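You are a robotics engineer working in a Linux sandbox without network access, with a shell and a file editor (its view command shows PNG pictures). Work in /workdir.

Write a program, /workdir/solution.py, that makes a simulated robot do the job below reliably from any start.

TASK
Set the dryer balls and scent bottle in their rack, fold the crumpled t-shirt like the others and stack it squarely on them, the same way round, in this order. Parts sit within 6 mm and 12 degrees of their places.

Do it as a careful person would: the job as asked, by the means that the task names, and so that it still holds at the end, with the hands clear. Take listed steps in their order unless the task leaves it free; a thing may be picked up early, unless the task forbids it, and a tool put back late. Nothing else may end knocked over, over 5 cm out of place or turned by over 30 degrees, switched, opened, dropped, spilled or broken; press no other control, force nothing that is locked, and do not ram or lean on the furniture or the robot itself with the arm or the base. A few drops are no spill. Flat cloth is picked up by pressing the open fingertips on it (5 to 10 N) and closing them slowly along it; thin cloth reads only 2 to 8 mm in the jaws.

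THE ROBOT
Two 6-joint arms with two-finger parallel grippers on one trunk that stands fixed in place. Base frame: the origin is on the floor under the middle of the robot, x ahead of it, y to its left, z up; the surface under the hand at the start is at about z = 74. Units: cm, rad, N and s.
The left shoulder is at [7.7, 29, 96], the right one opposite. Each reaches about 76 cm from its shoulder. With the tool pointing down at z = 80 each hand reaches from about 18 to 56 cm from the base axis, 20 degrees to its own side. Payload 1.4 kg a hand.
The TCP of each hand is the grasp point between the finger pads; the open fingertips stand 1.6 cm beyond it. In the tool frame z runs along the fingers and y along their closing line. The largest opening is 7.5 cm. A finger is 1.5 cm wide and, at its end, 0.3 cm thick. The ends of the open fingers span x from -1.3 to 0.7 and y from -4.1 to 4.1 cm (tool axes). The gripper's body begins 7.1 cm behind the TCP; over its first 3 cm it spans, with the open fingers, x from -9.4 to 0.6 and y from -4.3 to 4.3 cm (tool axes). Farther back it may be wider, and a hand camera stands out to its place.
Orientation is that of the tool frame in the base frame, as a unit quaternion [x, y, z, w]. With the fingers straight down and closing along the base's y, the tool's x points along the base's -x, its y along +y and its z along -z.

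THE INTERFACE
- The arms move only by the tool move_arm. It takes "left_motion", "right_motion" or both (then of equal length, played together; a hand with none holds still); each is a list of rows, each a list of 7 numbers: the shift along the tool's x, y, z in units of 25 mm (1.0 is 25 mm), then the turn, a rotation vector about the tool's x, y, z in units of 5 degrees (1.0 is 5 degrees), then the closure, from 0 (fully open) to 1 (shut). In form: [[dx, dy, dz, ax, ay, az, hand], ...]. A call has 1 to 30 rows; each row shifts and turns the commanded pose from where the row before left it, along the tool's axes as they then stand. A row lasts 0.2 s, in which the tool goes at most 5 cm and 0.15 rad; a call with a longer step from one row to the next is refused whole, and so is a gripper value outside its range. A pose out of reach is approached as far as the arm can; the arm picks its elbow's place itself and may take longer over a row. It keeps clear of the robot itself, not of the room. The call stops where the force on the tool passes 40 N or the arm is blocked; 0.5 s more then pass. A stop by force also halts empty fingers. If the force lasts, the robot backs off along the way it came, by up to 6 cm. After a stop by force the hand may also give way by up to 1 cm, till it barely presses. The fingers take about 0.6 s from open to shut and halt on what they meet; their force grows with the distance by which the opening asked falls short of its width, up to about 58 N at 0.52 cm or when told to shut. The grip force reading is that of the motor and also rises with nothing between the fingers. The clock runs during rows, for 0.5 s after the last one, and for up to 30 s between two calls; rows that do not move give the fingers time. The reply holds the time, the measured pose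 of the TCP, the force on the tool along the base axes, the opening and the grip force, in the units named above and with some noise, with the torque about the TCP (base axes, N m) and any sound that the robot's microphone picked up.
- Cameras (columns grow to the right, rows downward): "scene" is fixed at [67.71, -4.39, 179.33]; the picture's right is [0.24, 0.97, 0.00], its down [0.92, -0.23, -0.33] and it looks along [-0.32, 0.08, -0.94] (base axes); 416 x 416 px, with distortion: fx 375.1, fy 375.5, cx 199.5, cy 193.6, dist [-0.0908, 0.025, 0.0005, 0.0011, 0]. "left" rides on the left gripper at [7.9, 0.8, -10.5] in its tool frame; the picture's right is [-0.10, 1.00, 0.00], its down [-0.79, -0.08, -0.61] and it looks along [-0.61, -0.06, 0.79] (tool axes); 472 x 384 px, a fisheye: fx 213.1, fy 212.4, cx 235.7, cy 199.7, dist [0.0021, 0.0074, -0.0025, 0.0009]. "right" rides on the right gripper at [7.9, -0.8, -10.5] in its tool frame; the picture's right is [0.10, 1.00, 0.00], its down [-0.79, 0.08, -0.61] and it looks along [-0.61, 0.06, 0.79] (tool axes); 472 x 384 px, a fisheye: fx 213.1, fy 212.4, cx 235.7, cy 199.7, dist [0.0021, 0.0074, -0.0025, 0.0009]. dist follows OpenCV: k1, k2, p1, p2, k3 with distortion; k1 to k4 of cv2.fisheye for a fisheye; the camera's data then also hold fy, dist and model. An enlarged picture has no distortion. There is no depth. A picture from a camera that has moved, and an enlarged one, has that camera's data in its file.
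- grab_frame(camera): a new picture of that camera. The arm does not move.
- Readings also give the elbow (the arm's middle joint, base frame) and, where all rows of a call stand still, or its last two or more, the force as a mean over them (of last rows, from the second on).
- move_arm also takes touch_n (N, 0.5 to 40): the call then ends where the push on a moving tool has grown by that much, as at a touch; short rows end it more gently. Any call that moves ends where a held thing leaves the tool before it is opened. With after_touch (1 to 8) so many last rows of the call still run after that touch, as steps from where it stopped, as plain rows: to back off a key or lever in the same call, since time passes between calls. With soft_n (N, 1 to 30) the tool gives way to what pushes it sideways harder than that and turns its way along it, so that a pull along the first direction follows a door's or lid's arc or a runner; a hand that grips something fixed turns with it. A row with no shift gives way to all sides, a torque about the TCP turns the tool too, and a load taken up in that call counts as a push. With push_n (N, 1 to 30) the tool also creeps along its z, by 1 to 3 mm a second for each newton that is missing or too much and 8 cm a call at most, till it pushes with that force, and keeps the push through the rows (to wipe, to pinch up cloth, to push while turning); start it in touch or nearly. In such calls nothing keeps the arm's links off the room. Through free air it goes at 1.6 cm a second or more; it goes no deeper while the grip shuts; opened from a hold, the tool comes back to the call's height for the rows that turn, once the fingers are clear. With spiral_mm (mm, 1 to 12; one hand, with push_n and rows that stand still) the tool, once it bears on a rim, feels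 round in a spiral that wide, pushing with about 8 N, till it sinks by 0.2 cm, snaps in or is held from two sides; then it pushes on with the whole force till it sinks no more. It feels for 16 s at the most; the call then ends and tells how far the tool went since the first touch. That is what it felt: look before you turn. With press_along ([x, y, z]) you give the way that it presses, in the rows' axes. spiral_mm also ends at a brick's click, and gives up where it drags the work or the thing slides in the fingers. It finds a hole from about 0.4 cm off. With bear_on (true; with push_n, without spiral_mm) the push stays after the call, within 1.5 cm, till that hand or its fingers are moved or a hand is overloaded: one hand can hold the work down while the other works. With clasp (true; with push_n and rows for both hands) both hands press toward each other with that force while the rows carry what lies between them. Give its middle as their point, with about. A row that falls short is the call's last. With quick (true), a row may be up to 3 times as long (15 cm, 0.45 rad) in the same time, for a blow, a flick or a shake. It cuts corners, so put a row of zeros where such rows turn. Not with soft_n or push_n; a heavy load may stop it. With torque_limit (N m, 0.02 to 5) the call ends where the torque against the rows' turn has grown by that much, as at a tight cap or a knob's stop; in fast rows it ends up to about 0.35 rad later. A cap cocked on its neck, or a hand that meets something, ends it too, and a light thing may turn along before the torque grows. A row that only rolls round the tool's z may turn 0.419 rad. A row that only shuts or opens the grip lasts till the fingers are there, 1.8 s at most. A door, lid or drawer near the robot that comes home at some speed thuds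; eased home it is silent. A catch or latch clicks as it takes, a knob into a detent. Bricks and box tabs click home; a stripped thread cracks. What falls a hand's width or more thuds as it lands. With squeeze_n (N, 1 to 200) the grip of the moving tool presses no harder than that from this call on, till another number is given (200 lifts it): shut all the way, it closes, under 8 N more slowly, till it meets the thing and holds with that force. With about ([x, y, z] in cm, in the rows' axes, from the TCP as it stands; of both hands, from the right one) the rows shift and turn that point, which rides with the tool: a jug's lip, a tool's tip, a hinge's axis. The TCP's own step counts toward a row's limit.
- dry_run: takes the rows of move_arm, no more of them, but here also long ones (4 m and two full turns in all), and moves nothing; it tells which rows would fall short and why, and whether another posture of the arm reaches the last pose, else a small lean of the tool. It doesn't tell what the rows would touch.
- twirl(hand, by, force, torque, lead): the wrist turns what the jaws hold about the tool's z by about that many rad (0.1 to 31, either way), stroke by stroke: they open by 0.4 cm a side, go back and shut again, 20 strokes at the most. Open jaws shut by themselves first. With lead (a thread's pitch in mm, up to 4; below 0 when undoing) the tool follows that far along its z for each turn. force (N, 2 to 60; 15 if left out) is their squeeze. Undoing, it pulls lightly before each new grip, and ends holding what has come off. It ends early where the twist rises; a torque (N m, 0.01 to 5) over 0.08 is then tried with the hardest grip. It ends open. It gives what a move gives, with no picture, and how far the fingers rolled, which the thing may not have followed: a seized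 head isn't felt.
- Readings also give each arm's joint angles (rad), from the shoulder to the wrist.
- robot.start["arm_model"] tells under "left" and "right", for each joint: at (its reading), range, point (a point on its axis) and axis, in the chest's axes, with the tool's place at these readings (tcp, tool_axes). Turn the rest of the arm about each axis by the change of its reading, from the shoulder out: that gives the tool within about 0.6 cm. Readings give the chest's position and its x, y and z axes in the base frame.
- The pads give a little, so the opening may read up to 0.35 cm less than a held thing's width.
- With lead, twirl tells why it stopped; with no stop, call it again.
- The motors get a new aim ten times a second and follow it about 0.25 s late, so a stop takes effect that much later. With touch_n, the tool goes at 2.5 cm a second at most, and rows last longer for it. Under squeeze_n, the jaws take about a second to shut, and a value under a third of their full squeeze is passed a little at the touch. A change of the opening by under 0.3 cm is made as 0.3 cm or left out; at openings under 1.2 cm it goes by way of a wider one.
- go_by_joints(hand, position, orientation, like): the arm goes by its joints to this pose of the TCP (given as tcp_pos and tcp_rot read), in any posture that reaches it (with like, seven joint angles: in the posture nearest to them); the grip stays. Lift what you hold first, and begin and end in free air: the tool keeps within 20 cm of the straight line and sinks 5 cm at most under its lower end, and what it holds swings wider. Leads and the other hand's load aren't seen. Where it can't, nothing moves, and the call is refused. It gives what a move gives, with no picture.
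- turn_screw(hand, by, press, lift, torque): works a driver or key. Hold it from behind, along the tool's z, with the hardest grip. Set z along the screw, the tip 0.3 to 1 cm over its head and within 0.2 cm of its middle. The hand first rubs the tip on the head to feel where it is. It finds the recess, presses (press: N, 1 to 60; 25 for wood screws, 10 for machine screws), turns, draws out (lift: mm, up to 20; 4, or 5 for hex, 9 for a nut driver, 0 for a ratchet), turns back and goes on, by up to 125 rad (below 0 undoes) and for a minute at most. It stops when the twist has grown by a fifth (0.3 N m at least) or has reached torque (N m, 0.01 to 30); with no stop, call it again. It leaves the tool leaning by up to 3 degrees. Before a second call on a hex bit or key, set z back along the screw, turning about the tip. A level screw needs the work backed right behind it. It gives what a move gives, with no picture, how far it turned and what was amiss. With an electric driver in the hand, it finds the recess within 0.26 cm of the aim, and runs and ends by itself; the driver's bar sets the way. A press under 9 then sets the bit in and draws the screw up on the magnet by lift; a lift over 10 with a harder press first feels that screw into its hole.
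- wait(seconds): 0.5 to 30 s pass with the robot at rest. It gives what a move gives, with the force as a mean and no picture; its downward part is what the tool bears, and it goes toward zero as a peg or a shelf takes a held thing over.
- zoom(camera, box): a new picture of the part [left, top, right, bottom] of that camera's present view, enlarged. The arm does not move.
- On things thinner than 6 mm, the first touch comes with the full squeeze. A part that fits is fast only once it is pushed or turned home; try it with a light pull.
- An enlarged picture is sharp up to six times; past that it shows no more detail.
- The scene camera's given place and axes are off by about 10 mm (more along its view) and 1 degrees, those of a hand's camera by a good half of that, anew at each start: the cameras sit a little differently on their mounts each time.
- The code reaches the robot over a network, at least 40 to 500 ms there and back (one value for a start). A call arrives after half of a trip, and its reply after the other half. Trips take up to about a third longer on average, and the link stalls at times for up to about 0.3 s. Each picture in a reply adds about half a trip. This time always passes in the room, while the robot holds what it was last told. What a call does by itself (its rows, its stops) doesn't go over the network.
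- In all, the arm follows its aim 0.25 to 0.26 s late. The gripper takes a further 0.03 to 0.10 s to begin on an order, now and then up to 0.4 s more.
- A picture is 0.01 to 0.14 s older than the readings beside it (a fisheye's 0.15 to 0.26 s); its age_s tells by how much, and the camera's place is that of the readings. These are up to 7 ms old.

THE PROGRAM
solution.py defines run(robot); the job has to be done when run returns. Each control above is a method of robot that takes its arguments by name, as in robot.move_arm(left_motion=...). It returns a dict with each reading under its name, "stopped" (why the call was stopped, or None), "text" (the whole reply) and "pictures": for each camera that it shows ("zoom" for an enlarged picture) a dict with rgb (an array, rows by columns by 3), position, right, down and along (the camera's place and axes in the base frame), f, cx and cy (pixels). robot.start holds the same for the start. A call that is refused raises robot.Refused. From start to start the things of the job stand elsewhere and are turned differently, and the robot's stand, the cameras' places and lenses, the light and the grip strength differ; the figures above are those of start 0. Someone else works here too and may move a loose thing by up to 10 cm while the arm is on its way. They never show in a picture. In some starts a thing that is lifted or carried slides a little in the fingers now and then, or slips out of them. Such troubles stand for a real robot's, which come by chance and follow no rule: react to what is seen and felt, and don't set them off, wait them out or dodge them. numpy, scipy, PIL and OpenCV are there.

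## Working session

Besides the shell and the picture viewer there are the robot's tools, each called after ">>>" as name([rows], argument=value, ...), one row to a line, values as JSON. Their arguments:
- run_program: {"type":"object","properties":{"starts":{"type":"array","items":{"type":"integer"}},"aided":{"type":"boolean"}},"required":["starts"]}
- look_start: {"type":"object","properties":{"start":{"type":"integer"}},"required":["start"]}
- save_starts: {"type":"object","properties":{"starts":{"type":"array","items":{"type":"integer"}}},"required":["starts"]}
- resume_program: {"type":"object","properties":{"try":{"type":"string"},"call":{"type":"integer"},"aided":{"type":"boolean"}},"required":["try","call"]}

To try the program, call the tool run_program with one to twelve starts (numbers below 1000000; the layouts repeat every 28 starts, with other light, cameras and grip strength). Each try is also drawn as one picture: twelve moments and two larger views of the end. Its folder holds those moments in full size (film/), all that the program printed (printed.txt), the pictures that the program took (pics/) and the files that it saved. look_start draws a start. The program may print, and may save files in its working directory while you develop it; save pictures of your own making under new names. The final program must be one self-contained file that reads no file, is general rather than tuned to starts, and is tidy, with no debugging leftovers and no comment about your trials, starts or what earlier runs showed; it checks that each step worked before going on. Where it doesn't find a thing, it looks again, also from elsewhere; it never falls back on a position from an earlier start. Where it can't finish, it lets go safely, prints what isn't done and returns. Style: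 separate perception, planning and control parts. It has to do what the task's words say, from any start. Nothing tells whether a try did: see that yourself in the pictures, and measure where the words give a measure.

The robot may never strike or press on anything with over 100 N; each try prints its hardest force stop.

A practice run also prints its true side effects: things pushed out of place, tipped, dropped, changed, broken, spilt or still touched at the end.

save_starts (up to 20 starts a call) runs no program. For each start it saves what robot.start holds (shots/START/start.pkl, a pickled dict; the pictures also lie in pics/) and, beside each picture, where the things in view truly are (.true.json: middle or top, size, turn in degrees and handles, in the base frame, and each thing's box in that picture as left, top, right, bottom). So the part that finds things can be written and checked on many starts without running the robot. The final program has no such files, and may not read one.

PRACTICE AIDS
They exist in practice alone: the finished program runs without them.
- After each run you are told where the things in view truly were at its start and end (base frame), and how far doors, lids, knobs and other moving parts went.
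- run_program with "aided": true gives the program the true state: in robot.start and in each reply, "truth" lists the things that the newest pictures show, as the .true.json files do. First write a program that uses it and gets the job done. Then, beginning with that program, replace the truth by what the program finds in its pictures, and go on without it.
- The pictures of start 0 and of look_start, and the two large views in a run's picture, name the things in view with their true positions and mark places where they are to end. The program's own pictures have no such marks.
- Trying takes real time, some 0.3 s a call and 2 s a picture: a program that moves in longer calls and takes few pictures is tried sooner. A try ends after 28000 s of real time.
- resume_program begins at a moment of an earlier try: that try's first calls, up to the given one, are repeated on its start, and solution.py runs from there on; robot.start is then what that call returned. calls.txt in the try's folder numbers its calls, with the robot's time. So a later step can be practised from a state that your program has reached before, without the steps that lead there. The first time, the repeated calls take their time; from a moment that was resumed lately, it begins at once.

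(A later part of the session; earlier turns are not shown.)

```bash
cd /workdir; cat src/b_see.py src/c_eyes.py
```

```text
# ----------------------------------------------------------------------------------------------
# Perception
# ----------------------------------------------------------------------------------------------

FINGER_APEX = np.array([0.6, 3.94, 1.6])
LEVEL_AXES = np.array([(0.0, 1.0, 0.0), (-0.835, 0.0, -0.55), (-0.55, 0.0, 0.835)])
LEVEL_F = 400.0
PICTURE_LAG = 0.45


def ramp(values, zero, one):
    return np.clip((values - zero) / (one - zero), 0.0, 1.0)


def peak_index(values):
    return np.unravel_index(values.argmax(), values.shape)


def tones(rgb):
    """Log brightness, warmth (red over blue) and greenness (green over red)."""
    logs = np.log(rgb.astype(np.float32) + 4)
    return np.stack([logs.mean(axis=-1), logs[..., 0] - logs[..., 2], logs[..., 1] - logs[..., 0]], axis=-1)


class View:
    """A picture with its camera. Tones are counted from those of the bare table."""

    def __init__(self, picture, wood=(0.0, 0.0, 0.0)):
        self.tone = tones(np.asarray(picture["rgb"])) - np.float32(wood)
        self.position = np.array(picture["position"], float)
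        self.axes = np.array([picture["right"], picture["down"], picture["along"]], float)
        self.focal = np.array([picture["f"], picture.get("fy", picture["f"])], float)
        self.centre = np.array([picture["cx"], picture["cy"]], float)
        self.dist, self.fisheye = picture.get("dist"), picture.get("model") == "fisheye"
        self.lit = (np.asarray(picture["rgb"]).max(axis=-1) > 6) | (not self.fisheye)
        self.tool, self.opening, self.screens = None, 0.0, []

    def pixels(self, points):
        x, y, z = np.moveaxis((np.asarray(points, float) - self.position) @ self.axes.T, -1, 0)
        k = self.dist
        if self.fisheye:
            r = np.maximum(np.hypot(x, y), 1e-9)
            t = np.arctan2(r, z)
            scale = t * np.polyval([k[3], k[2], k[1], k[0], 1.0], t * t) / r
            x, y = x * scale, y * scale
        else:
            x, y = x / np.maximum(z, 1e-3), y / np.maximum(z, 1e-3)
            if k is not None:
                r2 = x * x + y * y
                gain = np.polyval([k[4], k[1], k[0], 1.0], r2)
                x, y = (x * gain + 2 * k[2] * x * y + k[3] * (r2 + 2 * x * x),
                        y * gain + k[2] * (r2 + 2 * y * y) + 2 * k[3] * x * y)
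        return np.stack([x, y], axis=-1) * self.focal + self.centre

    def tone_at(self, points):
        """The tones at a 2-D array of points."""
        uv = self.pixels(points).astype(np.float32)
        return cv2.remap(self.tone, uv, None, cv2.INTER_LINEAR, borderMode=cv2.BORDER_REPLICATE)

    def sees(self, points):
        """Whether each point is in plain view."""
        uv = np.round(np.clip(self.pixels(points), -1, self.lit.shape[::-1])).astype(int)
        seen = np.pad(self.lit, (0, 1))[uv[..., 1], uv[..., 0]]
        rays = points - self.position
        reach = length(rays)
        if self.fisheye:
            seen &= rays @ self.axes[2] > 0.48 * reach
        if self.tool is not None:
            seen &= ~self._behind_own_hand(rays)
        for centre, radius in self.screens:
            along = rays @ (centre - self.position) / reach
            seen &= (length(centre - self.position) ** 2 - along ** 2 > radius ** 2) | (along < 0) | (along > reach)
        return seen

    def _behind_own_hand(self, rays):
        def levelled(tool_rays):
            x, y, z = np.moveaxis(tool_rays @ LEVEL_AXES.T, -1, 0)
            return LEVEL_F * x / np.maximum(z, 1e-3), LEVEL_F * y / np.maximum(z, 1e-3)

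        u, v = levelled(rays @ self.tool.rot)
        camera = (self.position - self.tool.pos) @ self.tool.rot
        hidden = np.zeros(u.shape, bool)
        for side in (-1, 1):
            apex = np.array([FINGER_APEX[0], side * (FINGER_APEX[1] - 3.75 + self.opening / 2), FINGER_APEX[2]])
            apex_u, apex_v = levelled(apex - camera)
            out, down = side * (u - apex_u), v - apex_v
            hidden |= (down > 170) | ((down > -8) & (out > -13) & (out < 12 + np.maximum(0.7 * down, 1.3 * down - 35)))
        return hidden

    def miss(self, points, centre):
        """By how much the lines of sight to the points miss a centre."""
        rays = points - self.position
        return length(np.cross(rays, centre - self.position)) / length(rays)

    def onto(self, ray, z):
        return self.position + ray * (z - self.position[2]) / ray[2]


class Plan:
    """The view from straight above of a level plane; the arrays are indexed by x, then y."""

    def __init__(self, view, centre, half, z, step):
        count = np.ceil(np.broadcast_to(half, 2) / step).astype(int)
        self.step, self.origin = step, np.asarray(centre, float)[:2] - count * step
        self.xy = self.place(np.moveaxis(np.indices(2 * count + 1), 0, -1))
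        self.seen = view.sees(at(self.xy, z))
        self.light, self.warm, self.green = np.moveaxis(view.tone_at(at(self.xy, z)), -1, 0)

    def place(self, index):
        return self.origin + np.asarray(index) * self.step

    def read(self, values, xy):
        """Values of an array of this plan at any places."""
        index = np.moveaxis((np.asarray(xy) - self.origin) / self.step, -1, 0)
        flat = ndimage.map_coordinates(np.float32(values), index.reshape(2, -1), order=1, mode="nearest")
        return flat.reshape(index.shape[1:])

    def ring_mean(self, values, inner, outer, known=None):
        """The mean of the known values in a ring round each cell, and the known share of that ring."""
        reach = int(outer / self.step) + 1
        radius = self.step * np.hypot(*np.mgrid[-reach:reach + 1, -reach:reach + 1])
        kernel = ramp(radius, outer + self.step / 2, outer - self.step / 2)
        if inner > 0:
            kernel *= ramp(radius, inner - self.step / 2, inner + self.step / 2)
        kernel = np.float32(kernel / kernel.sum())
        known = np.float32(self.seen if known is None else known)
        share = cv2.filter2D(known, -1, kernel, borderType=cv2.BORDER_CONSTANT)
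        total = cv2.filter2D(np.float32(values) * known, -1, kernel, borderType=cv2.BORDER_CONSTANT)
        return total / np.maximum(share, 1e-3), share

    def peaks(self, values, least, apart):
        """The places of the local maxima, the highest first."""
        found, values = [], values.copy()
        while values.max() > least:
            found.append(self.place(peak_index(values)))
            values[length(self.xy - found[-1]) < apart] = least
        return found

    def teal(self):
        return ramp(self.green, 0.24, 0.48)

    def yellow(self):
        return ramp(self.warm, 0.3, 0.6) * ramp(self.light, -0.8, -0.55) * ramp(self.green, -0.1, 0.0)

    def neutral(self):
        return ramp(self.warm, -0.08, -0.24) * ramp(self.green, 0.42, 0.28)

    def white(self):
        return self.neutral() * ramp(self.light, -0.45, -0.05)

    def wooden(self):
        return ramp(np.abs(self.warm), 0.3, 0.15) * ramp(np.abs(self.green), 0.2, 0.1) * ramp(self.light, -0.6, -0.35)


def wood_tone(view):
    """The tones of the bare table, which fills most of the stretch ahead of the robot."""
    plan = Plan(view, (50.0, np.clip(view.position[1], -20, 15)), (17.0, 28.0), TABLE_Z, 1.0)
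    tone = np.stack([plan.light, plan.warm, plan.green], axis=-1)[plan.seen & (plan.green < 0.15)]
    return np.median(tone[tone[:, 1] > np.percentile(tone[:, 1], 25)], axis=0)


def mount_error(view, tool):
    """How far a hand's camera sits from its given place (tool axes), told by the open fingertips."""
    across, down = np.meshgrid(np.arange(-200, 200) / LEVEL_F, np.arange(-100, 220) / LEVEL_F)
    rays = np.stack([across, down, np.ones_like(down)], axis=-1) @ LEVEL_AXES
    tone = cv2.GaussianBlur(view.tone_at(view.position + rays @ tool.rot.T), (0, 0), 1)
    band = tone[200:260].reshape(-1, 3)
    tone -= np.median(band[band[:, 0] < np.percentile(band[:, 0], 25)], axis=0)
    background = np.maximum(ramp(tone[..., 0], 0.35, 0.75), ramp(length(tone[..., 1:]), 0.09, 0.32))
    wedge = np.zeros((141, 141), np.uint8)
    cv2.fillPoly(wedge, [np.array([(-2, 0), (-5, 18), (-4, 60), (-1, 90), (60, 82), (33, 52), (3, 0)]) + 70], 1)
    inside = np.float32(wedge - cv2.erode(wedge, np.ones((9, 9), np.uint8)))
    outside = np.float32(cv2.dilate(wedge, np.ones((9, 9), np.uint8)) - wedge)
    inside[112:], outside[112:] = 0, 0
    kernel = outside / outside.sum() - inside / inside.sum()
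    one = cv2.filter2D(np.float32(background), -1, kernel[:, ::-1].copy())[30:170, :160]
    two = cv2.filter2D(np.float32(background), -1, kernel)[30:170, 240:]
    rows = np.arange(140)
    score = one.max(axis=1)[:, None] + two.max(axis=1) - 0.002 * (rows[:, None] - rows) ** 2
    i, j = peak_index(score)
    a, b = rays[30 + i, one[i].argmax()], rays[30 + j, 240 + two[j].argmax()]
    camera = FINGER_APEX * (1, 0, 1) - (a + b) * FINGER_APEX[1] / (b[1] - a[1])
    return camera - (view.position - tool.pos) @ tool.rot


Table = namedtuple("Table", "near far right left")


def find_table(view):
    """The table's edges; one that is out of view is put where the view ends."""
    plan = Plan(view, (52.0, -12.0), (45.0, 80.0), TABLE_Z, 0.25)
    top = np.maximum(plan.wooden(), np.maximum(plan.teal() * (plan.xy[..., 1] < 20), plan.yellow()))

    def span(profile, places):
        gain = np.concatenate([[0.0], np.cumsum(profile - 0.5)])
        end = np.argmax(gain - np.minimum.accumulate(gain))
        return places[np.argmin(gain[:end + 1])], places[end - 1]

    def share(axis, wanted):
        known = plan.seen & wanted
        return (top * known).sum(axis=axis) / np.maximum(known.sum(axis=axis), 1)

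    near, far = span(share(1, np.abs(plan.xy[..., 1] + 5) < 28), plan.xy[:, 0, 0])
    right, left = span(share(0, np.abs(plan.xy[..., 0] - (near + far) / 2) < 26), plan.xy[0, :, 1])
    return Table(*map(float, (near, far, right, left)))


def on_table(table, xy, margin=0.0):
    x, y = np.moveaxis(np.asarray(xy)[..., :2], -1, 0)
    return (x > table.near + margin) & (x < table.far - margin) & (y < table.left - max(margin, 0.0))


def outline_ball(view, guess):
    """Fits a ball's outline near a guess. Gives the ray to its middle, its distance and the share of good outline."""
    distance = length(guess - view.position)
    ray = (guess - view.position) / distance
    across = np.cross(ray, view.axes[1])
    across /= length(across)
    axes = np.array([across, np.cross(ray, across)])
    expected = math.tan(math.asin(min(0.9, BALL_RADIUS / distance)))
    spokes = np.array([unit(a) for a in range(0, 360, 8)])
    radii = expected * np.linspace(0.5, 1.5, 51)
    points = view.position + distance * (ray + radii[:, None, None] * (spokes @ axes))
    tone, seen = ndimage.gaussian_filter1d(view.tone_at(points), 1.3, axis=0, order=1), view.sees(points)
    edge = np.maximum(tone[..., 1], 0) + np.maximum(-0.5 * tone[..., 0], 0) + np.maximum(tone[..., 2], 0)
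    edge *= ndimage.minimum_filter1d(seen, 5, axis=0)
    usable = edge.max(axis=0) > 0.012
    if usable.sum() < 12:
        return ray, distance, 0.0
    rim = (radii[edge.argmax(axis=0), None] * spokes)[usable] / expected
    fit = least_squares(lambda c: np.append(length(rim - c[:2]) - c[2], 0.3 * (c[2] - 1)), (0.0, 0.0, 1.0),
                        loss="cauchy", f_scale=0.03)
    ray = ray + expected * fit.x[:2] @ axes
    good = (np.abs(fit.fun[:-1]) < 0.07).sum() / len(spokes) * (abs(fit.x[2] - 1) < 0.22)
    return ray / length(ray), BALL_RADIUS / math.sin(math.atan(expected * fit.x[2])), good


def find_balls(view, table, centre, half):
    """The places of the balls within a window."""
    plan = Plan(view, centre, np.add(half, 4.5), BALL_Z, 0.3)
    white = plan.white()
    core, share = plan.ring_mean(white, 0.0, 2.0)
    score = (core - 0.8 * plan.ring_mean(white, 3.4, 4.2)[0]) * (share > 0.6) * on_table(table, plan.xy, -2.0)
    balls = []
    for xy in plan.peaks(score * (np.abs(plan.xy - centre[:2]) < half).all(axis=-1), 0.3, 4.0):
        ray, _, good = outline_ball(view, at(xy, BALL_Z))
        place = view.onto(ray, BALL_Z)[:2]
        if good > 0.5 and all(length(place - other) > 3.5 for other in balls):
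            balls.append(place)
    return balls


def hole_map(plan, radius):
    """How much each cell looks like the middle of a hole of this radius, from 0 to 1."""
    known = plan.seen & ~ndimage.binary_dilation(np.maximum(plan.white() * (plan.light > -0.1), plan.teal()) > 0.3, iterations=2)
    inside, share = plan.ring_mean(plan.light, radius - 0.45, radius, known)
    outside, other = plan.ring_mean(plan.light, radius, radius + 0.45, known)
    return np.tanh(np.maximum(outside - inside, 0) / 0.2) * ramp(np.minimum(share, other), 0.2, 0.7)


def border(size, count):
    """Points spread evenly along the sides of a rectangle round the origin."""
    steps = np.linspace(-0.8, 0.8, count)
    return np.array([p for s in steps for p in ((s, 1), (s, -1), (1, s), (-1, s))]) * np.array(size) / 2


def find_rack(view, centre, half, headings, step=0.25):
    """The rack's frame, matched by its holes, its seated balls and its outline, and the match from 0 to 1."""
    plan = Plan(view, centre, np.add(half, 17.0), RACK_Z, step)
    raised = Plan(view, centre, np.add(half, 17.0), SEATED_BALL_Z, step)
    white = raised.white()
    filled = np.maximum(raised.ring_mean(white, 0.0, 2.5)[0] - raised.ring_mean(white, 2.9, 3.6)[0], 0)
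    seat, socket = (cv2.GaussianBlur(np.float32(values), (0, 0), 0.3 / step) / 9 for values in (
        np.maximum(hole_map(plan, SEAT_RADIUS), 0.6 * filled), hole_map(plan, SOCKET_RADIUS)))
    shade = np.float32(np.where(plan.seen & (plan.white() < 0.5), ramp(plan.light, -0.05, -0.22), 0.5))
    terms = [(seat, spot) for spot in SEATS] + [(socket, SOCKET)]
    for margin, values in ((-1.6, 0.012 * shade), (3.6, -0.012 * shade)):
        terms += [(values, spot) for spot in border(np.add(RACK_SIZE, margin), 5)]
    rim = int(17.0 / step)
    size, fits = np.array(seat.shape) - 2 * rim, []
    for heading in headings:
        shifts = rim + np.round(Frame((0, 0), heading).world([spot for _, spot in terms]) / step).astype(int)
        total = sum(values[i:i + size[0], j:j + size[1]] for (values, _), (i, j) in zip(terms, shifts))
        fits.append((float(total.max()), Frame(plan.place(np.add(peak_index(total), rim)), heading)))
    return max(fits, key=first)[::-1]


DARKER, WHITER, GREYER, UNLIKE = (7.0, 0.0, 0.0), (-1.5, 5.0, 0.0), (2.0, 3.0, 5.0), (0.0, 0.0, 0.0)


def edge(points, tangents, outward, cue):
    """Rows of point, tangent, outward direction and cue: how the inside differs in tone from the outside."""
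    return np.stack(np.broadcast_arrays(*map(np.float64, (points, tangents, outward, cue))), axis=1)


def circle_edge(centre, radius, angles, cue, axes=np.eye(3)):
    spokes, tangents = (np.array([unit(a + turn) for a in angles]) @ axes[:2] for turn in (0, 90))
    return edge(centre + radius * spokes, tangents, spokes, cue)


def ball_edge(view, centre):
    axes = np.linalg.svd([centre - view.position])[2][1:]
    radius = BALL_RADIUS / math.sqrt(1 - (BALL_RADIUS / length(centre - view.position)) ** 2)
    return circle_edge(centre, radius, range(0, 360, 15), WHITER, axes)


def rack_edges(view, rack, filled):
    """The edges of the rack, with balls in the filled seats."""
    edges = [circle_edge(at(rack.world(SOCKET), RACK_Z), SOCKET_RADIUS, range(0, 360, 20), DARKER)]
    for place, full in zip(rack.world(SEATS), filled):
        edges.append(ball_edge(view, at(place, SEATED_BALL_Z)) if full else
                     circle_edge(at(place, RACK_Z), SEAT_RADIUS, range(0, 360, 24), DARKER))
    rim = border(RACK_SIZE, 7)
    outward = np.trunc(rim / RACK_SIZE * 2.01) @ rack.axes
    edges.append(edge(at(rack.world(rim), RACK_Z), at(outward[:, ::-1] * (1, -1), 0), at(outward, 0), UNLIKE))
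    edges = np.concatenate(edges)
    for centre in at(rack.world(SEATS[filled]), SEATED_BALL_Z):
        edges = edges[view.miss(edges[:, 0], centre) > BALL_RADIUS - 0.05]
    return edges


def bottle_edges(view, foot, up=UP):
    """The outline of a bottle whose axis runs along up."""
    side = np.cross(up, foot - view.position)
    axes = np.array([np.cross(side, up), side]) / length(side)
    edges = [circle_edge(foot + BOTTLE_HEIGHT * up, CAP_RADIUS, range(-90, 91, 15), GREYER, axes),
             circle_edge(foot + CAP_FOOT * up, CAP_RADIUS, range(130, 231, 25), UNLIKE, axes),
             circle_edge(foot, BOTTLE_RADIUS, range(120, 241, 15), UNLIKE, axes)]
    for side in (axes[1], -axes[1]):
        edges.append(edge(foot + CAP_RADIUS * side + np.outer((5.0, 5.5, 6.0), up), up, side, GREYER))
        edges.append(edge(foot + BOTTLE_RADIUS * side + np.outer(np.linspace(0.3, 3.5, 7), up), up, side, UNLIKE))
    return np.concatenate(edges)


def fit_edges(view, edges, pivot, spread, widest=0.6):
    """Fits a model's edges to the picture, by a shift and a turn (rad) about the pivot of the given spread.

    Gives where the pivot truly is, the turn as a matrix, and the match from 0 to 1."""
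    points, tangents, outward, cues = np.moveaxis(edges, 1, 0)
    normals = np.cross(tangents, points - view.position)
    normals *= (np.sign((normals * outward).sum(axis=1)) / length(normals))[:, None]
    random = np.random.default_rng(0)
    best, scatter = np.zeros(6), np.diag(np.square(spread))
    for count, gap in zip((2500, 2000) + 6 * (700,), np.geomspace(widest, 0.14, 8)):
        seen = view.sees(pivot + best[:3] + (points - pivot) @ turn_about(best[3:]).T)
        if seen.sum() < 8:
            return pivot, np.eye(3), 0.0
        tries = random.multivariate_normal(best, scatter, count)
        turns = Rotation.from_rotvec(tries[:, 3:]).as_matrix().transpose(0, 2, 1)
        inner, outer = (view.tone_at(pivot + tries[:, None, :3] + (points + side * normals - pivot)[seen] @ turns)
                        for side in (-gap, gap))
        contrast = np.where(cues[seen].any(axis=1), ((outer - inner) * cues[seen]).sum(axis=2),
                            3.0 * length(outer - inner))
        before_cloth = 4.0 * np.minimum(outer[..., 2] - inner[..., 2], 2 * (outer[..., 2] - 0.3)) * (inner[..., 2] < 0.3)
        match = np.tanh(np.where(before_cloth > 0, np.maximum(before_cloth, contrast), contrast)).mean(axis=1)
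        order = np.argsort(0.006 * ((tries / spread) ** 2).sum(axis=1) - match)
        elite = tries[order[:30]]
        best, scatter = elite[:10].mean(axis=0), 1.6 * np.cov(elite.T)
    return pivot + best[:3], turn_about(best[3:]), float(match[order[0]])


def filled_seats(view, rack):
    """For each seat: whether a ball sits in it."""
    plan = Plan(view, rack.origin, 16.0, SEATED_BALL_Z, 0.3)
    seats = at(rack.world(SEATS), SEATED_BALL_Z)
    filled = plan.read(plan.ring_mean(plan.white(), 0.0, 1.6)[0], seats[:, :2]) > 0.6
    for index in np.flatnonzero(filled):
        ray, _, good = outline_ball(view, seats[index])
        filled[index] = good < 0.4 or length(view.onto(ray, SEATED_BALL_Z) - seats[index]) < 1.2
    return filled


def cap_map(plan):
    """How much each cell looks like the middle of the bottle's cap."""
    grey = plan.neutral() * ramp(plan.light, 0.25, -0.05)
    cap, share = plan.ring_mean(grey, 0.0, CAP_RADIUS)
    return np.maximum(cap - plan.ring_mean(grey, CAP_RADIUS + 0.1, CAP_RADIUS + 1.0)[0], 0.0) * (share > 0.7)


def cap_offset(view, rack, filled):
    """How far the cap of the bottle in the rack lies beside the socket's axis, seen from high above, or None."""
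    hole = fit_edges(view, rack_edges(view, rack, filled), at(rack.world(SOCKET), RACK_Z),
                     (0.8, 0.8, 0.3, 0.003, 0.003, 0.03), 0.3)[0]
    plan = Plan(view, hole, 4.0, hole[2] - SOCKET_DEPTH + (CAP_FOOT + BOTTLE_HEIGHT) / 2, 0.1)
    caps = plan.peaks(cap_map(plan) * (length(plan.xy - hole[:2]) < 3.0), 0.25, 3.0)
    return caps[0] - hole[:2] if caps else None


def glassy(plan):
    """How much each cell looks like a part of the bottle rather than like the wood round it."""
    around = cv2.medianBlur(np.uint8(np.clip(plan.light * 60 + 150, 0, 255)), int(4.5 / plan.step) * 2 + 1)
    return np.maximum.reduce([ramp((around - 150.0) / 60 - plan.light, 0.08, 0.3), plan.neutral(),
                              ramp(plan.green, -0.05, -0.14)]) * (1 - plan.teal())


def bottle_map(view, centre, half, floor, step):
    """A plan, and how much each of its cells looks like the place of an upright bottle standing at floor."""
    top = Plan(view, centre, half, floor + BOTTLE_HEIGHT, step)
    body = 0.0
    for height in (0.6, 4.0):
        plan = Plan(view, centre, half, floor + height, step)
        odd = glassy(plan)
        body += plan.ring_mean(odd, 0.0, BOTTLE_RADIUS)[0]
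        body -= plan.ring_mean(odd, BOTTLE_RADIUS + 0.1, BOTTLE_RADIUS + 1.0)[0]
    return top, np.sqrt(cap_map(top) * np.maximum(body / 2, 0))


def find_fallen_bottle(view, centre, half, floor=TABLE_Z):
    """The likely places of a lying bottle, the best first, each as its foot, its axis and the match from 0 to 1."""
    plan = Plan(view, centre, half, floor + BOTTLE_RADIUS, 0.25)
    odd, grey = glassy(plan) * plan.seen, plan.neutral() * ramp(plan.light, 0.25, -0.05)
    cells, maps = plan.step * np.moveaxis(np.mgrid[-16:17, -16:17], 0, -1), []
    for heading in range(0, 360, 10):
        ahead, across = np.moveaxis(Frame(-BOTTLE_HEIGHT / 2 * unit(heading), heading).local(cells), -1, 0)

        def mean(values, start, end, inner, outer):
            kernel = np.float32((start < ahead) & (ahead < end) & (inner <= np.abs(across)) & (np.abs(across) < outer))
            return cv2.filter2D(np.float32(values), -1, kernel / kernel.sum())

        body = mean(odd, 0.2, 4.2, 0.0, 1.0) - mean(odd, 0.2, 6.2, 1.5, 2.3)
        cap = mean(grey, 4.9, 6.2, 0.0, 0.7) - np.maximum(mean(grey, 4.9, 7.0, 1.2, 1.9), mean(plan.neutral(), 0.0, 0.7, 0.0, 1.0))
        maps.append(np.sqrt(np.maximum(body, 0) * np.maximum(cap, 0)))
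    found = []
    for middle in plan.peaks(np.max(maps, axis=0), 0.25, 3.0)[:5]:
        matches = [plan.read(values, middle) for values in maps]
        axis = at(unit(10 * np.argmax(matches)), 0.0)
        found.append((at(middle, floor + BOTTLE_RADIUS) - BOTTLE_HEIGHT / 2 * axis, axis, float(max(matches))))
    return found


def find_bottle(view, centre, half, allowed=lambda xy: True, floor=TABLE_Z):
    """The likely places of the upright bottle's foot, the best first, each with its match from 0 to 1."""
    plan, likeness = bottle_map(view, centre, half, floor, 0.15 if np.max(half) < 15 else 0.25)
    places = plan.peaks(likeness * allowed(plan.xy), 0.15, 3.0)[:6]
    return [(at(place, floor), float(plan.read(likeness, place))) for place in places]


def fit_bottle(view, foot, spread=0.6, up=UP, sway=0.04):
    """The place of the bottle's foot near a guess, the direction of its axis, and the match."""
    waist, turn, match = fit_edges(view, bottle_edges(view, foot, up), foot + 4.0 * up, 3 * (spread,) + (sway, sway, 0.01), 0.3)
    return waist - 4.0 * turn @ up, turn @ up, match


Sighting = namedtuple("Sighting", "score foot up")


def upright_bottles(view, centre, half, allowed=lambda xy: True, floor=TABLE_Z):
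    return [Sighting(last(fit_bottle(view, foot, 0.25)) + 0.4 * likeness, foot, UP)
            for foot, likeness in find_bottle(view, centre, half, allowed, floor)[:1]]


def fallen_bottles(view, centre, half, floor):
    return [Sighting(last(fit_bottle(view, foot, 0.5, axis, 0.15)) + 0.4 * likeness - 0.03, foot, axis)
            for foot, axis, likeness in find_fallen_bottle(view, centre, half, floor)[:2]]


def fit_ball(view, centre):
    """The place of a ball's middle near a guess, and the match."""
    place, _, match = fit_edges(view, ball_edge(view, centre), centre, (0.9, 0.9, 0.9, 0.001, 0.001, 0.001))
    return place, match


def fit_rack(view, rack, filled, spot):
    """Where the view shows a spot on the rack's top, the turn that levels the view, and the match."""
    return fit_edges(view, rack_edges(view, rack, filled), at(rack.world(spot), RACK_Z), (1.2, 1.2, 0.9, 0.06, 0.06, 0.06))


class Eyes:
    """Takes the pictures and corrects them for the cameras' errors."""

    def __init__(self, robot, arms):
        self.robot, self.arms = robot, arms
        self.offset = np.zeros(3)
        self.scene_camera = View(robot.start["pictures"]["scene"])
        self.wood = {name: wood_tone(View(robot.start["pictures"][name])) for name in ("scene", *SIDE)}
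        self.mount_errors = {hand: [mount_error(View(robot.start["pictures"][hand]), arms.pose(hand))] for hand in SIDE}

    def _arm_screens(self, hands):
        return [ball for hand in hands for ball in zip(*arm_balls(hand, self.arms.pose(hand)))]

    def _scene_view(self, picture):
        view = View(picture, self.wood["scene"])
        view.position += self.offset
        view.screens = self._arm_screens(SIDE)
        keep(view, self.wood['scene'])  #D
        return view

    def scene(self):
        return self._scene_view(self.robot.grab_frame(camera="scene")["pictures"]["scene"])

    def zoom(self, centre, half):
        """The scene camera's enlarged view of a round patch of the table."""
        rim = at(np.array([unit(a) for a in range(0, 360, 30)]) * half + centre[:2], TABLE_Z + 2) - self.offset
        pixels, most = self.scene_camera.pixels(rim), min(self.scene_camera.lit.shape) - 1
        side = int(min(np.ptp(pixels, axis=0).max(), most))
        left, top = np.clip((pixels.min(axis=0) + pixels.max(axis=0) - side) / 2, 0, most - side).astype(int).tolist()
        return self._scene_view(self.robot.zoom(camera="scene", box=[left, top, left + side, top + side])["pictures"]["zoom"])

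    def hand(self, hand):
        time.sleep(PICTURE_LAG)
        view = View(self.robot.grab_frame(camera=hand)["pictures"][hand], self.wood[hand])
        tool, opening = self.arms.pose(hand), self.arms.opening(hand)
        if opening > 7.4 and len(self.mount_errors[hand]) < 5:
            self.mount_errors[hand].append(mount_error(view, tool))
        view.position += tool.rot @ np.median(self.mount_errors[hand], axis=0)
        view.tool, view.opening, view.screens = tool, opening, self._arm_screens([OTHER[hand]])
        keep(view, self.wood[hand])  #D
        return view
```

```bash
cd /workdir; sed -n 283,352p src/g_job.py; cat src/z_run.py
```

```text
    def check_hold(self, hand, width):
        if abs(self.arms.opening(hand) - width) > 0.6:
            raise Trouble(f"nothing is held: the {hand} hand reads {self.arms.opening(hand)} cm")

    def sight_hole(self, hand, spot):
        """The hand's view, where it shows a hole of the rack, and the turn that levels it. Follows a rack that has moved."""
        for last_look in (False, True):
            view = self.eyes.hand(hand)
            free = view.screens
            view.screens = free + [(view.tool.pos, view.opening / 2 + 0.6)]
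            hole, turn, match = fit_rack(view, self.place.rack, self.place.filled, spot)
            view.screens = free
            if match < .6: log('   rack match %.2f' % match)  #D
            if match > (0.4 if last_look else 0.5):
                return view, hole, turn
            if not last_look:
                pose, before = self.arms.aim[hand], self.place.rack.world(spot)
                self.place.look_at_rack()
                self.arms.travel({hand: shifted(raised(pose, 1.5), at(self.place.rack.world(spot) - before, 0.0))})
        raise Trouble("the rack is not seen from the hand")

    # The balls

    def choose_ball(self):
        """The hand and the ball that are easiest, the left hand being the one that reaches the rack."""
        options = []
        for hand, (index, ball) in itertools.product(SIDE, enumerate(self.place.balls)):
            grip = best_grip(hand, at(ball, BALL_Z), BALL_HOLD, FULL_OPENING, self.place.obstacles(ball), failed=self.failed)
            if grip:
                doubt = sum(length(ball - other) < 2.0 for other in self.place.false_balls) + (not on_table(self.place.table, ball))
                options.append((grip.score - 0.55 * (hand == "right") - doubt, hand, index, grip))
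        if not options:
            raise Trouble("no ball is in reach")
        return max(options, key=first)[1:]

    def take_ball(self, hand, index, grip, hold=BALL_HOLD, opening=FULL_OPENING):
        place, arms = self.place, self.arms
        expected, leeway = place.balls.pop(index), 3.3 + 1.2 * min(len(self.failed), 2)
        self.failed.append(grip.pose)
        arms.park([OTHER[hand]])
        arms.travel({hand: raised(grip.pose, HOVER)})
        view = self.eyes.hand(hand)
        near = [ball for ball in find_balls(view, place.table, expected, 7.0) if length(ball - expected) < leeway]
        centre, match = fit_ball(view, at(min(near, key=lambda ball: length(ball - expected), default=expected), BALL_Z))
        log('ball', hand, expected, 'tilt', grip.tilt, 'score %.1f' % grip.score, 'seen', centre - at(expected, BALL_Z), '%.2f' % match, len(near), tr('dryer', centre))  #D
        seated = (length(place.rack.world(SEATS[place.filled]) - centre[:2]) < 2.2).any()
        if match < (0.28 if near else 0.6) or length(centre[:2] - expected) > leeway or seated:
            place.false_balls += [expected] * int(not near or seated)
            raise Trouble("the ball is not where it was")
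        self.residuals.append(centre[:2] - expected)
        target = centre - arms.pose(hand).rot @ hold
        arms.plan_opening([hand], opening)
        arms.shift({hand: target + 4.0 * UP - arms.pose(hand).pos})
        arms.settle({hand: target + 4.0 * UP}, 0.4, 2, (1, 1, 0))
        centre, match = fit_ball(self.eyes.hand(hand), centre)
        if match < .7 or length(centre - arms.pose(hand).rot @ BALL_HOLD - target) > .8: log('   again', centre - arms.pose(hand).rot @ BALL_HOLD - target, '%.2f' % match)  #D
        if match < 0.25:
            raise Trouble("the ball has gone")
        target = centre - arms.pose(hand).rot @ hold
        arms.settle({hand: target}, 0.45, 1, (1, 1, 0))
        arms.shift({hand: target - arms.pose(hand).pos}, 2.0)
        arms.settle({hand: target}, 0.6, 2, (0, 0, 1))
        arms.shut([hand], BALL_FORCE)
        self.check_hold(hand, 2 * BALL_RADIUS - 0.25)
        self.failed.pop()

    def draw_out(self, hand, index, grip):
        """Slides a ball away from the shirt. Were it lifted there, cloth caught with it would come along."""
        place, self.drawn = self.place, self.drawn + 1
        way = way_out(hand, grip.pose, place.table, place.obstacles(place.balls[index]))
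def run(robot):
    robot = spy(robot)  #D
    place, undone = Workplace(robot), {}
    racking = Racking(place)
    for name, stage in (("finding the rack", place.find_table_and_rack), ("racking", racking.run),
                        ("folding", Folding(place, racking).run), ("racking", racking.mend)):
        try:
            undone[name] = stage() or []
        except (Trouble, robot.Refused) as trouble:
            undone[name] = [f"{name} ({trouble})"]
            place.arms.let_go_gently()
            if place.rack is None:
                break
    place.arms.park()
    undone = sum(undone.values(), [])
    print("Not done: " + "; ".join(undone) if undone else "Done.")
```

```bash
cd /workdir; sed -n 1,300p src/h_fold.py
```

```text
CLOTH_FORCE, CLOTH_THICKNESS = 40.0, (0.1, 1.3)
HEM_WIDTH, SHOULDER_WIDTH, WIDEST_STRIP, FOLDED_LENGTH = 15.8, 16.8, 20.0, 22.3
ROUNDS = 7


class ClothHands:
    """Pinches cloth that the scene camera has shown, carries it and lets it go."""

    def __init__(self, place):
        self.place, self.arms, self.eyes = place, place.arms, place.eyes
        self.offsets, self.held, self.caution = {hand: [] for hand in SIDE}, {}, 0.6

    def offset(self, hand, point):
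        """By how much the arm's readings differ from the scene camera's view near a point, as learned at the pinches."""
        known = self.offsets[hand] + [(point + (60.0, 0.0, 0.0), np.zeros(3))]
        weights = [0.7 ** (len(known) - k) / (length((point - spot)[:2]) + 2.0) ** 3 for k, (spot, _) in enumerate(known)]
        return np.average([offset for _, offset in known], axis=0, weights=weights)

    def plan(self, options, waypoints):
        """The score, the pinches and the paths of the best carry that the robot allows."""
        plans = plan_carries(options, waypoints, self.place.obstacles())
        plans = [plan for plan in plans if len(options) == 1 or min(map(arm_gap, *last(plan).values())) > -2.0]
        for margin, (score, pinches, paths) in itertools.product((self.caution + 0.7, self.caution), plans):
            read = {hand: [shifted(pose, self.offset(hand, pose.pos)) for pose in with_hops(hand, path)] for hand, path in paths.items()}
            if len(pinches) == 1 or self.arms.keep_apart(read, margin):
                if len(pinches) == 2: log('   gap %.1f margin %.1f' % (min(map(arm_gap, *read.values())), margin))  #D
                return score, pinches, paths
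        return -math.inf, None, None

    def plan_alone(self, options, waypoints):
        """The pinch of the hand that follows the waypoints better."""
        return max((self.plan({hand: options[hand]}, {hand: waypoints}) for hand in options), key=first)[1]

    def sight(self, hand, shirt, spot):
        """Where a spot of the shirt lies in the arm's readings, told by the shirt's rim in the picture from above."""
        view, guess = self.eyes.hand(hand), self.offset(hand, spot) * (1, 1, 0)
        rim = shirt.rim[length(shirt.rim - spot[:2]) < 18.0]
        seen, turn, match = register(view, at(rim, CLOTH_Z) + guess, shirt.outward(rim), spot + guess,
                                     np.array([1.3, 1.3, 0.8, 0.06, 0.06, 0.05]), 0.5)
        tip = view.tool.pos + view.tool.rot @ FINGERTIP
        log('   sight', hand, spot[:2], 'guess', guess, 'offset', tip + (seen - tip) @ turn - spot, '%.2f' % match)  #D
        if match < 0.4:
            raise Trouble("the shirt does not lie where it did")
        return tip + (seen - tip) @ turn

    def rehearse(self, shirt, paths, spots):
        """Takes the empty hands to where a carry will end, to learn how their readings differ there, and back."""
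        above = {hand: raised(path[0], SAFE_Z - path[0].pos[2]) for hand, path in paths.items()}
        self.arms.travel(above)
        offsets = {hand: [self.offset(hand, spot)] for hand, spot in spots.items()}
        for height in (12.0, 7.0):
            self.arms.move({hand: [raised(path[-1], height)] for hand, path in paths.items()})
            for hand, spot in spots.items():
                with contextlib.suppress(Trouble):
                    offsets[hand].append(self.sight(hand, shirt, spot) - spot)
        for hand, spot in spots.items():
            self.offsets[hand].append((spot, np.median(offsets[hand], axis=0)))
        self.arms.move({hand: [pose] for hand, pose in above.items()})

    def miss(self, hand, shirt, pinch):
        """The way along the table from the fingertips, which bear on it, to the spot that they are to pinch."""
        view = self.eyes.hand(hand)
        tip = view.tool.pos + view.tool.rot @ fingertip(pinch.pose.rot)
        distances = length(shirt.rim - pinch.spot[:2])
        rim = shirt.rim[distances < distances.min() + 5.0]
        seen, _, match = register(view, tip + at(rim - pinch.spot[:2], 0.3), shirt.outward(rim), tip,
                                  np.array([0.9, 0.9, 0.15, 0.04, 0.04, 0.05]), 1.0)
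        log('   miss', hand, seen - tip, '%.2f' % match, 'z %.1f' % tip[2])  #D
        return (seen - tip) * (1, 1, 0) * (match > 0.5)

    def tip(self, hand, pinch):
        pose = self.arms.pose(hand)
        return pose.pos + pose.rot @ fingertip(pinch.pose.rot)

    def touch(self, shirt, pinches, aims, push):
        """Brings the fingertips down on their spots. Mends the aims, which are in the arms' readings, where they miss."""
        arms, hands = self.arms, list(aims)
        for last_try in (False, False, True):
            above = {hand: arms.pose(hand).pos - self.tip(hand, pinches[hand]) + aims[hand] + 2.0 * UP for hand in hands}
            arms.shift({hand: above[hand] - arms.pose(hand).pos for hand in hands})
            arms.settle(above, 0.35, 2, (1, 1, 0))
            arms.press(hands, 2.0, push)
            for hand in hands[:]:
                miss = self.miss(hand, shirt, pinches[hand]) if shirt else np.zeros(3)
                tip, spot = self.tip(hand, pinches[hand]), pinches[hand].spot
                self.offsets[hand].append((spot, tip + miss - 0.4 * UP - spot))
                aims[hand] = at(aims[hand] + miss, min(tip[2], aims[hand][2] + 0.5))
                if length(miss) < 0.8 or last_try:
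                    hands.remove(hand)
            if not hands:
                return
            self.hover(hands)

    def hover(self, hands):
        self.arms.shift({hand: (4.3 + self.arms.lag(hand)) * UP for hand in hands})

    def pinch(self, shirt, pinches, opening=3.5):
        """Takes hold of the cloth. The shirt's silhouette, if there is one, guides the hands."""
        arms = self.arms
        if not pinches:
            raise Trouble("the hands cannot reach the shirt")
        arms.park([hand for hand in SIDE if hand not in pinches])
        arms.plan_opening(pinches, opening)
        log('  pinch', {h: (p.spot[:2], int(p.yaw), p.tilt, round(float(p.score), 1)) for h, p in pinches.items()})  #D
        arms.travel({hand: shifted(pinch.pose, self.offset(hand, pinch.spot) + 4.0 * UP) for hand, pinch in pinches.items()})
        aims = {hand: self.sight(hand, shirt, pinch.spot) if shirt else pinch.spot for hand, pinch in pinches.items()}
        self.held = dict(pinches)
        for push, wider, dip in ((9.0, 0.5, 0.0), (11.0, 1.2, 0.07), (14.0, None, None)):
            self.touch(shirt, self.held, aims, push)
            arms.shut(aims, CLOTH_FORCE)
            log('   shut', [arms.opening(h) for h in aims])  #D
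            aims = {hand: aim for hand, aim in aims.items() if not self.holds(hand)}
            if not aims or not wider:
                break
            with contextlib.suppress(Trouble):
                self.hover(aims)
            arms.plan_opening(aims, opening + wider)
            for hand in aims:
                inward = at(-0.6 * unit(pinches[hand].outward), 0.0)
                aims[hand] = aims[hand] + inward
                self.held[hand] = self.held[hand]._replace(spot=self.held[hand].spot + inward)
            arms.move({hand: [Pose(arms.aim[hand].pos + 0.1 * UP, turn_about(at(dip * unit(pinches[hand].outward + 90), 0.0)) @ arms.aim[hand].rot)]
                       for hand in aims})
        self.check()

    def holds(self, hand):
        return CLOTH_THICKNESS[0] <= self.arms.opening(hand) <= CLOTH_THICKNESS[1]

    def check(self):
        for hand in self.held:
            if not self.holds(hand):
                raise Trouble(f"the {hand} hand holds no cloth")

    def carry(self, waypoints, step=3.0, settle=False):
        paths = {}
        for hand, pinch in self.held.items():
            ahead = [Waypoint(point + self.offset(hand, point), turn, lean) for point, turn, lean in waypoints[hand]]
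            paths[hand] = follow(hand, pinch, ahead, np.zeros((0, 4)), NEEDED_EASINGS)[0]
            if paths[hand] is None:
                raise Trouble(f"the {hand} arm cannot carry the shirt there")
        self.arms.move(paths, step)
        if settle:
            self.arms.settle({hand: path[-1].pos for hand, path in paths.items()}, 0.45, 1, (1, 1, 0))
        log('   carried', {h: (self.arms.pose(h).pos - p[-1].pos, self.arms.opening(h)) for h, p in paths.items()})  #D
        self.check()

    def release(self, onward=(0.0, 0.0), opening=2.7):
        """Lets go and rises; moving onward meanwhile lays the pinched edge down."""
        hands, self.held = list(self.held), {}
        if hands:
            self.arms.set_opening(hands, opening)
            self.arms.shift({hand: at(onward, 5.0) for hand in hands})

    def put_down(self):
        """Ends a carry that went wrong: brings cloth that hangs high back to where it was taken, and lets go."""
        if self.arms.unsure == set(SIDE):
            self.caution = min(self.caution + 0.4, 1.8)
        try:
            if any(self.arms.aim[hand].pos[2] > 84.0 for hand in self.held):
                self.arms.move({hand: [shifted(pinch.pose, self.offset(hand, pinch.spot) + 4.5 * UP)] for hand, pinch in self.held.items()})
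        except Trouble as trouble:
            print(f"Putting the shirt down: {trouble}.")
        try:
            self.release()
        except Trouble as trouble:
            print(f"Letting the shirt go: {trouble}.")


class Folding:
    """Spreads the shirt, folds it and stacks it on the pile."""

    def __init__(self, place, racking):
        self.place, self.racking, self.arms, self.eyes, self.hands = place, racking, place.arms, place.eyes, ClothHands(place)
        self.site = self.frame = None
        self.chance, self.leeway, self.mishaps = np.random.default_rng(0), 0.0, 0

    def run(self):
        """Gives what is left undone. A fold that does not come out neat is shaken out and made again."""
        place = self.place
        place.find_pile()
        self.site = Site(place.table, place.rack, place.pile, self.eyes.scene())
        for count in range(ROUNDS):
            try:
                self.spread(count == 0)
                self.racking.mend()
                self.fold_sides()
                self.attempt("Folding the shirt in half", self.fold_in_half)
                return self.square_up(*self.attempt("Stacking the shirt", self.stack))
            except Spoiled as reason:
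                print(f"Folding the shirt anew: {reason}.")
                self.leeway += 0.1
        return ["the shirt is not folded and stacked"]

    def recover(self, name, trouble):
        print(f"{name}: {trouble}.")
        self.mishaps += 1
        self.hands.put_down()

    def attempt(self, name, step, *arguments):
        self.mishaps = 0
        for _ in range(3):
            try:
                return step(*arguments)
            except Trouble as trouble:
                self.recover(name, trouble)
        raise Spoiled(name.lower() + " did not work")

    def options(self, hand, spot, outward, slack):
        """The pinches at a spot on the table. After mishaps, chance has a say in which is best."""
        options = pinch_options(hand, at(spot, TABLE_Z), outward, slack, self.place.obstacles())
        return [option._replace(score=option.score + self.chance.normal(0.0, 0.08 * min(self.mishaps, 3))) for option in options]

    def edge_options(self, hand, shirt, near, inside, slack):
        """The pinches that take the shirt's rim near a place, so far inside it."""
        rim = shirt.nearest(near + self.chance.normal(0.0, 0.6 * min(self.mishaps, 3), 2))
        spot = rim - inside * shirt.outward(rim)
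        return self.options(hand, spot, angle_of(shirt.outward(rim)), slack) if spot[0] > self.place.table.near + 1.2 else []

    # Spreading

    def spread(self, heaped):
        """Lays the shirt out flat and face down, with the collar toward the robot."""
        lays, self.mishaps = [], 0
        for count in range(20):
            mark('spread', self)  #D
            try:
                shirt = self.place.look_at_shirt()
                collar, body = find_neck(shirt)
                if collar and not shirt.face_up:
                    self.frame = body_frame(shirt, collar)
                    if lies_flat(shirt, self.frame, 0.9 + 0.04 * count) and self.site.suits(self.frame):
                        return
                self.lay_anew(shirt, collar, body, lays, heaped and count < 3)
                self.mishaps = 0
            except Trouble as trouble:
                self.recover("Spreading the shirt", trouble)
        raise Spoiled("it could not be spread out")

    def lay_anew(self, shirt, collar, body, lays, heaped):
        """Lays the shirt down by the best hold that it offers, and notes which; no hold is tried on and on."""
        if collar and lays[-4:] != ["shoulders"] * 4 and self.lay_by_shoulders(shirt, collar):
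            return lays.append("shoulders")
        if heaped and shirt.area < HEAP_AREA:
            return self.open_heap(shirt)
        body = collar or body
        face_down, face_up = body_holds(shirt, body) if body else ([], [])
        if self.shake_out_by_any(shirt, face_down, lays):
            return
        if body and "shoulders" not in lays[-2:] and self.lay_by_shoulders(shirt, body):
            return lays.append("shoulders")
        if self.shake_out_by_any(shirt, face_up, lays):
            return
        neck_at_right = body and abs(wrap(body.heading - 95.0)) < 35.0
        if (neck_at_right and "reversal" not in lays[-2:]) or len(lays) % 9 == 8:
            lays.append("reversal")
            if self.reverse(shirt):
                return
        if not self.shake_out_by_any(shirt, corner_holds(shirt, self.chance), lays):
            self.fetch(shirt)

    def shake_out_by_any(self, shirt, holds, lays):
        for hold in holds:
            if hold.name == "corners" or lays[-4:].count(hold.name) < 2:
                lays.append(hold.name)
                if self.shake_out(shirt, hold):
                    return True
                lays.pop()
        return False

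    def open_heap(self, shirt):
        """Shakes a heap out by its corners on the near side. If the hands cannot take both, draws the left one out first."""
        corners = shirt.corners()
        hold = Hold("heap", corners[[(corners @ unit(direction)).argmax() for direction in HEAP_DIRECTIONS]], LAY_AWAY)
        if not self.shake_out(shirt, hold) and not any(self.tug(shirt, hold.spots[0], 8.0 * unit(way)) for way in (100, 130, 70)):
            raise Trouble("the hands cannot reach the heap")

    def fetch(self, shirt):
        """Drags a shirt that two hands cannot take toward the middle of the free table."""
        way = self.site.middle - shirt.centre + self.chance.normal(0.0, 3.0, 2)
        spots = [spot for spots in outer_spots(shirt, self.chance) for spot in sorted(spots, key=lambda spot: -spot @ way)]
        if not any(self.tug(shirt, spot, way * (1.0 + 6.0 / length(way))) for spot in spots):
            raise Trouble("the hands cannot reach the shirt")

    def tug(self, shirt, corner, way):
        """Draws a corner along the table. Gives whether an arm can do so."""
        log('  tug', way)  #D
        return self.lead(shirt, corner, [Waypoint(at(corner + share * way, TABLE_Z + 2.0), 0.0, None) for share in (0.1, 0.5, 1.0)])

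    def reverse(self, shirt):
        """Brings the shirt's right end over to the left, where both hands reach it. Gives whether an arm can do so."""
        log('  reversal')  #D
        end = self.site.for_lay[LAY_AWAY][0].world((-19.0, 17.0))
        return any(self.lead(shirt, corner, reversal_waypoints(corner, end)) for corner in sorted(shirt.corners(), key=last)[:3])

    def lead(self, shirt, corner, waypoints):
        """Leads a corner through the waypoints with either hand. Gives whether an arm can do so."""
        slack = 50 + 20 * min(self.mishaps, 2)
        pinches = self.hands.plan_alone({hand: self.edge_options(hand, shirt, corner, 0.9, slack) for hand in SIDE}, waypoints)
        if pinches:
            self.hands.pinch(shirt, pinches, 3.0)
```

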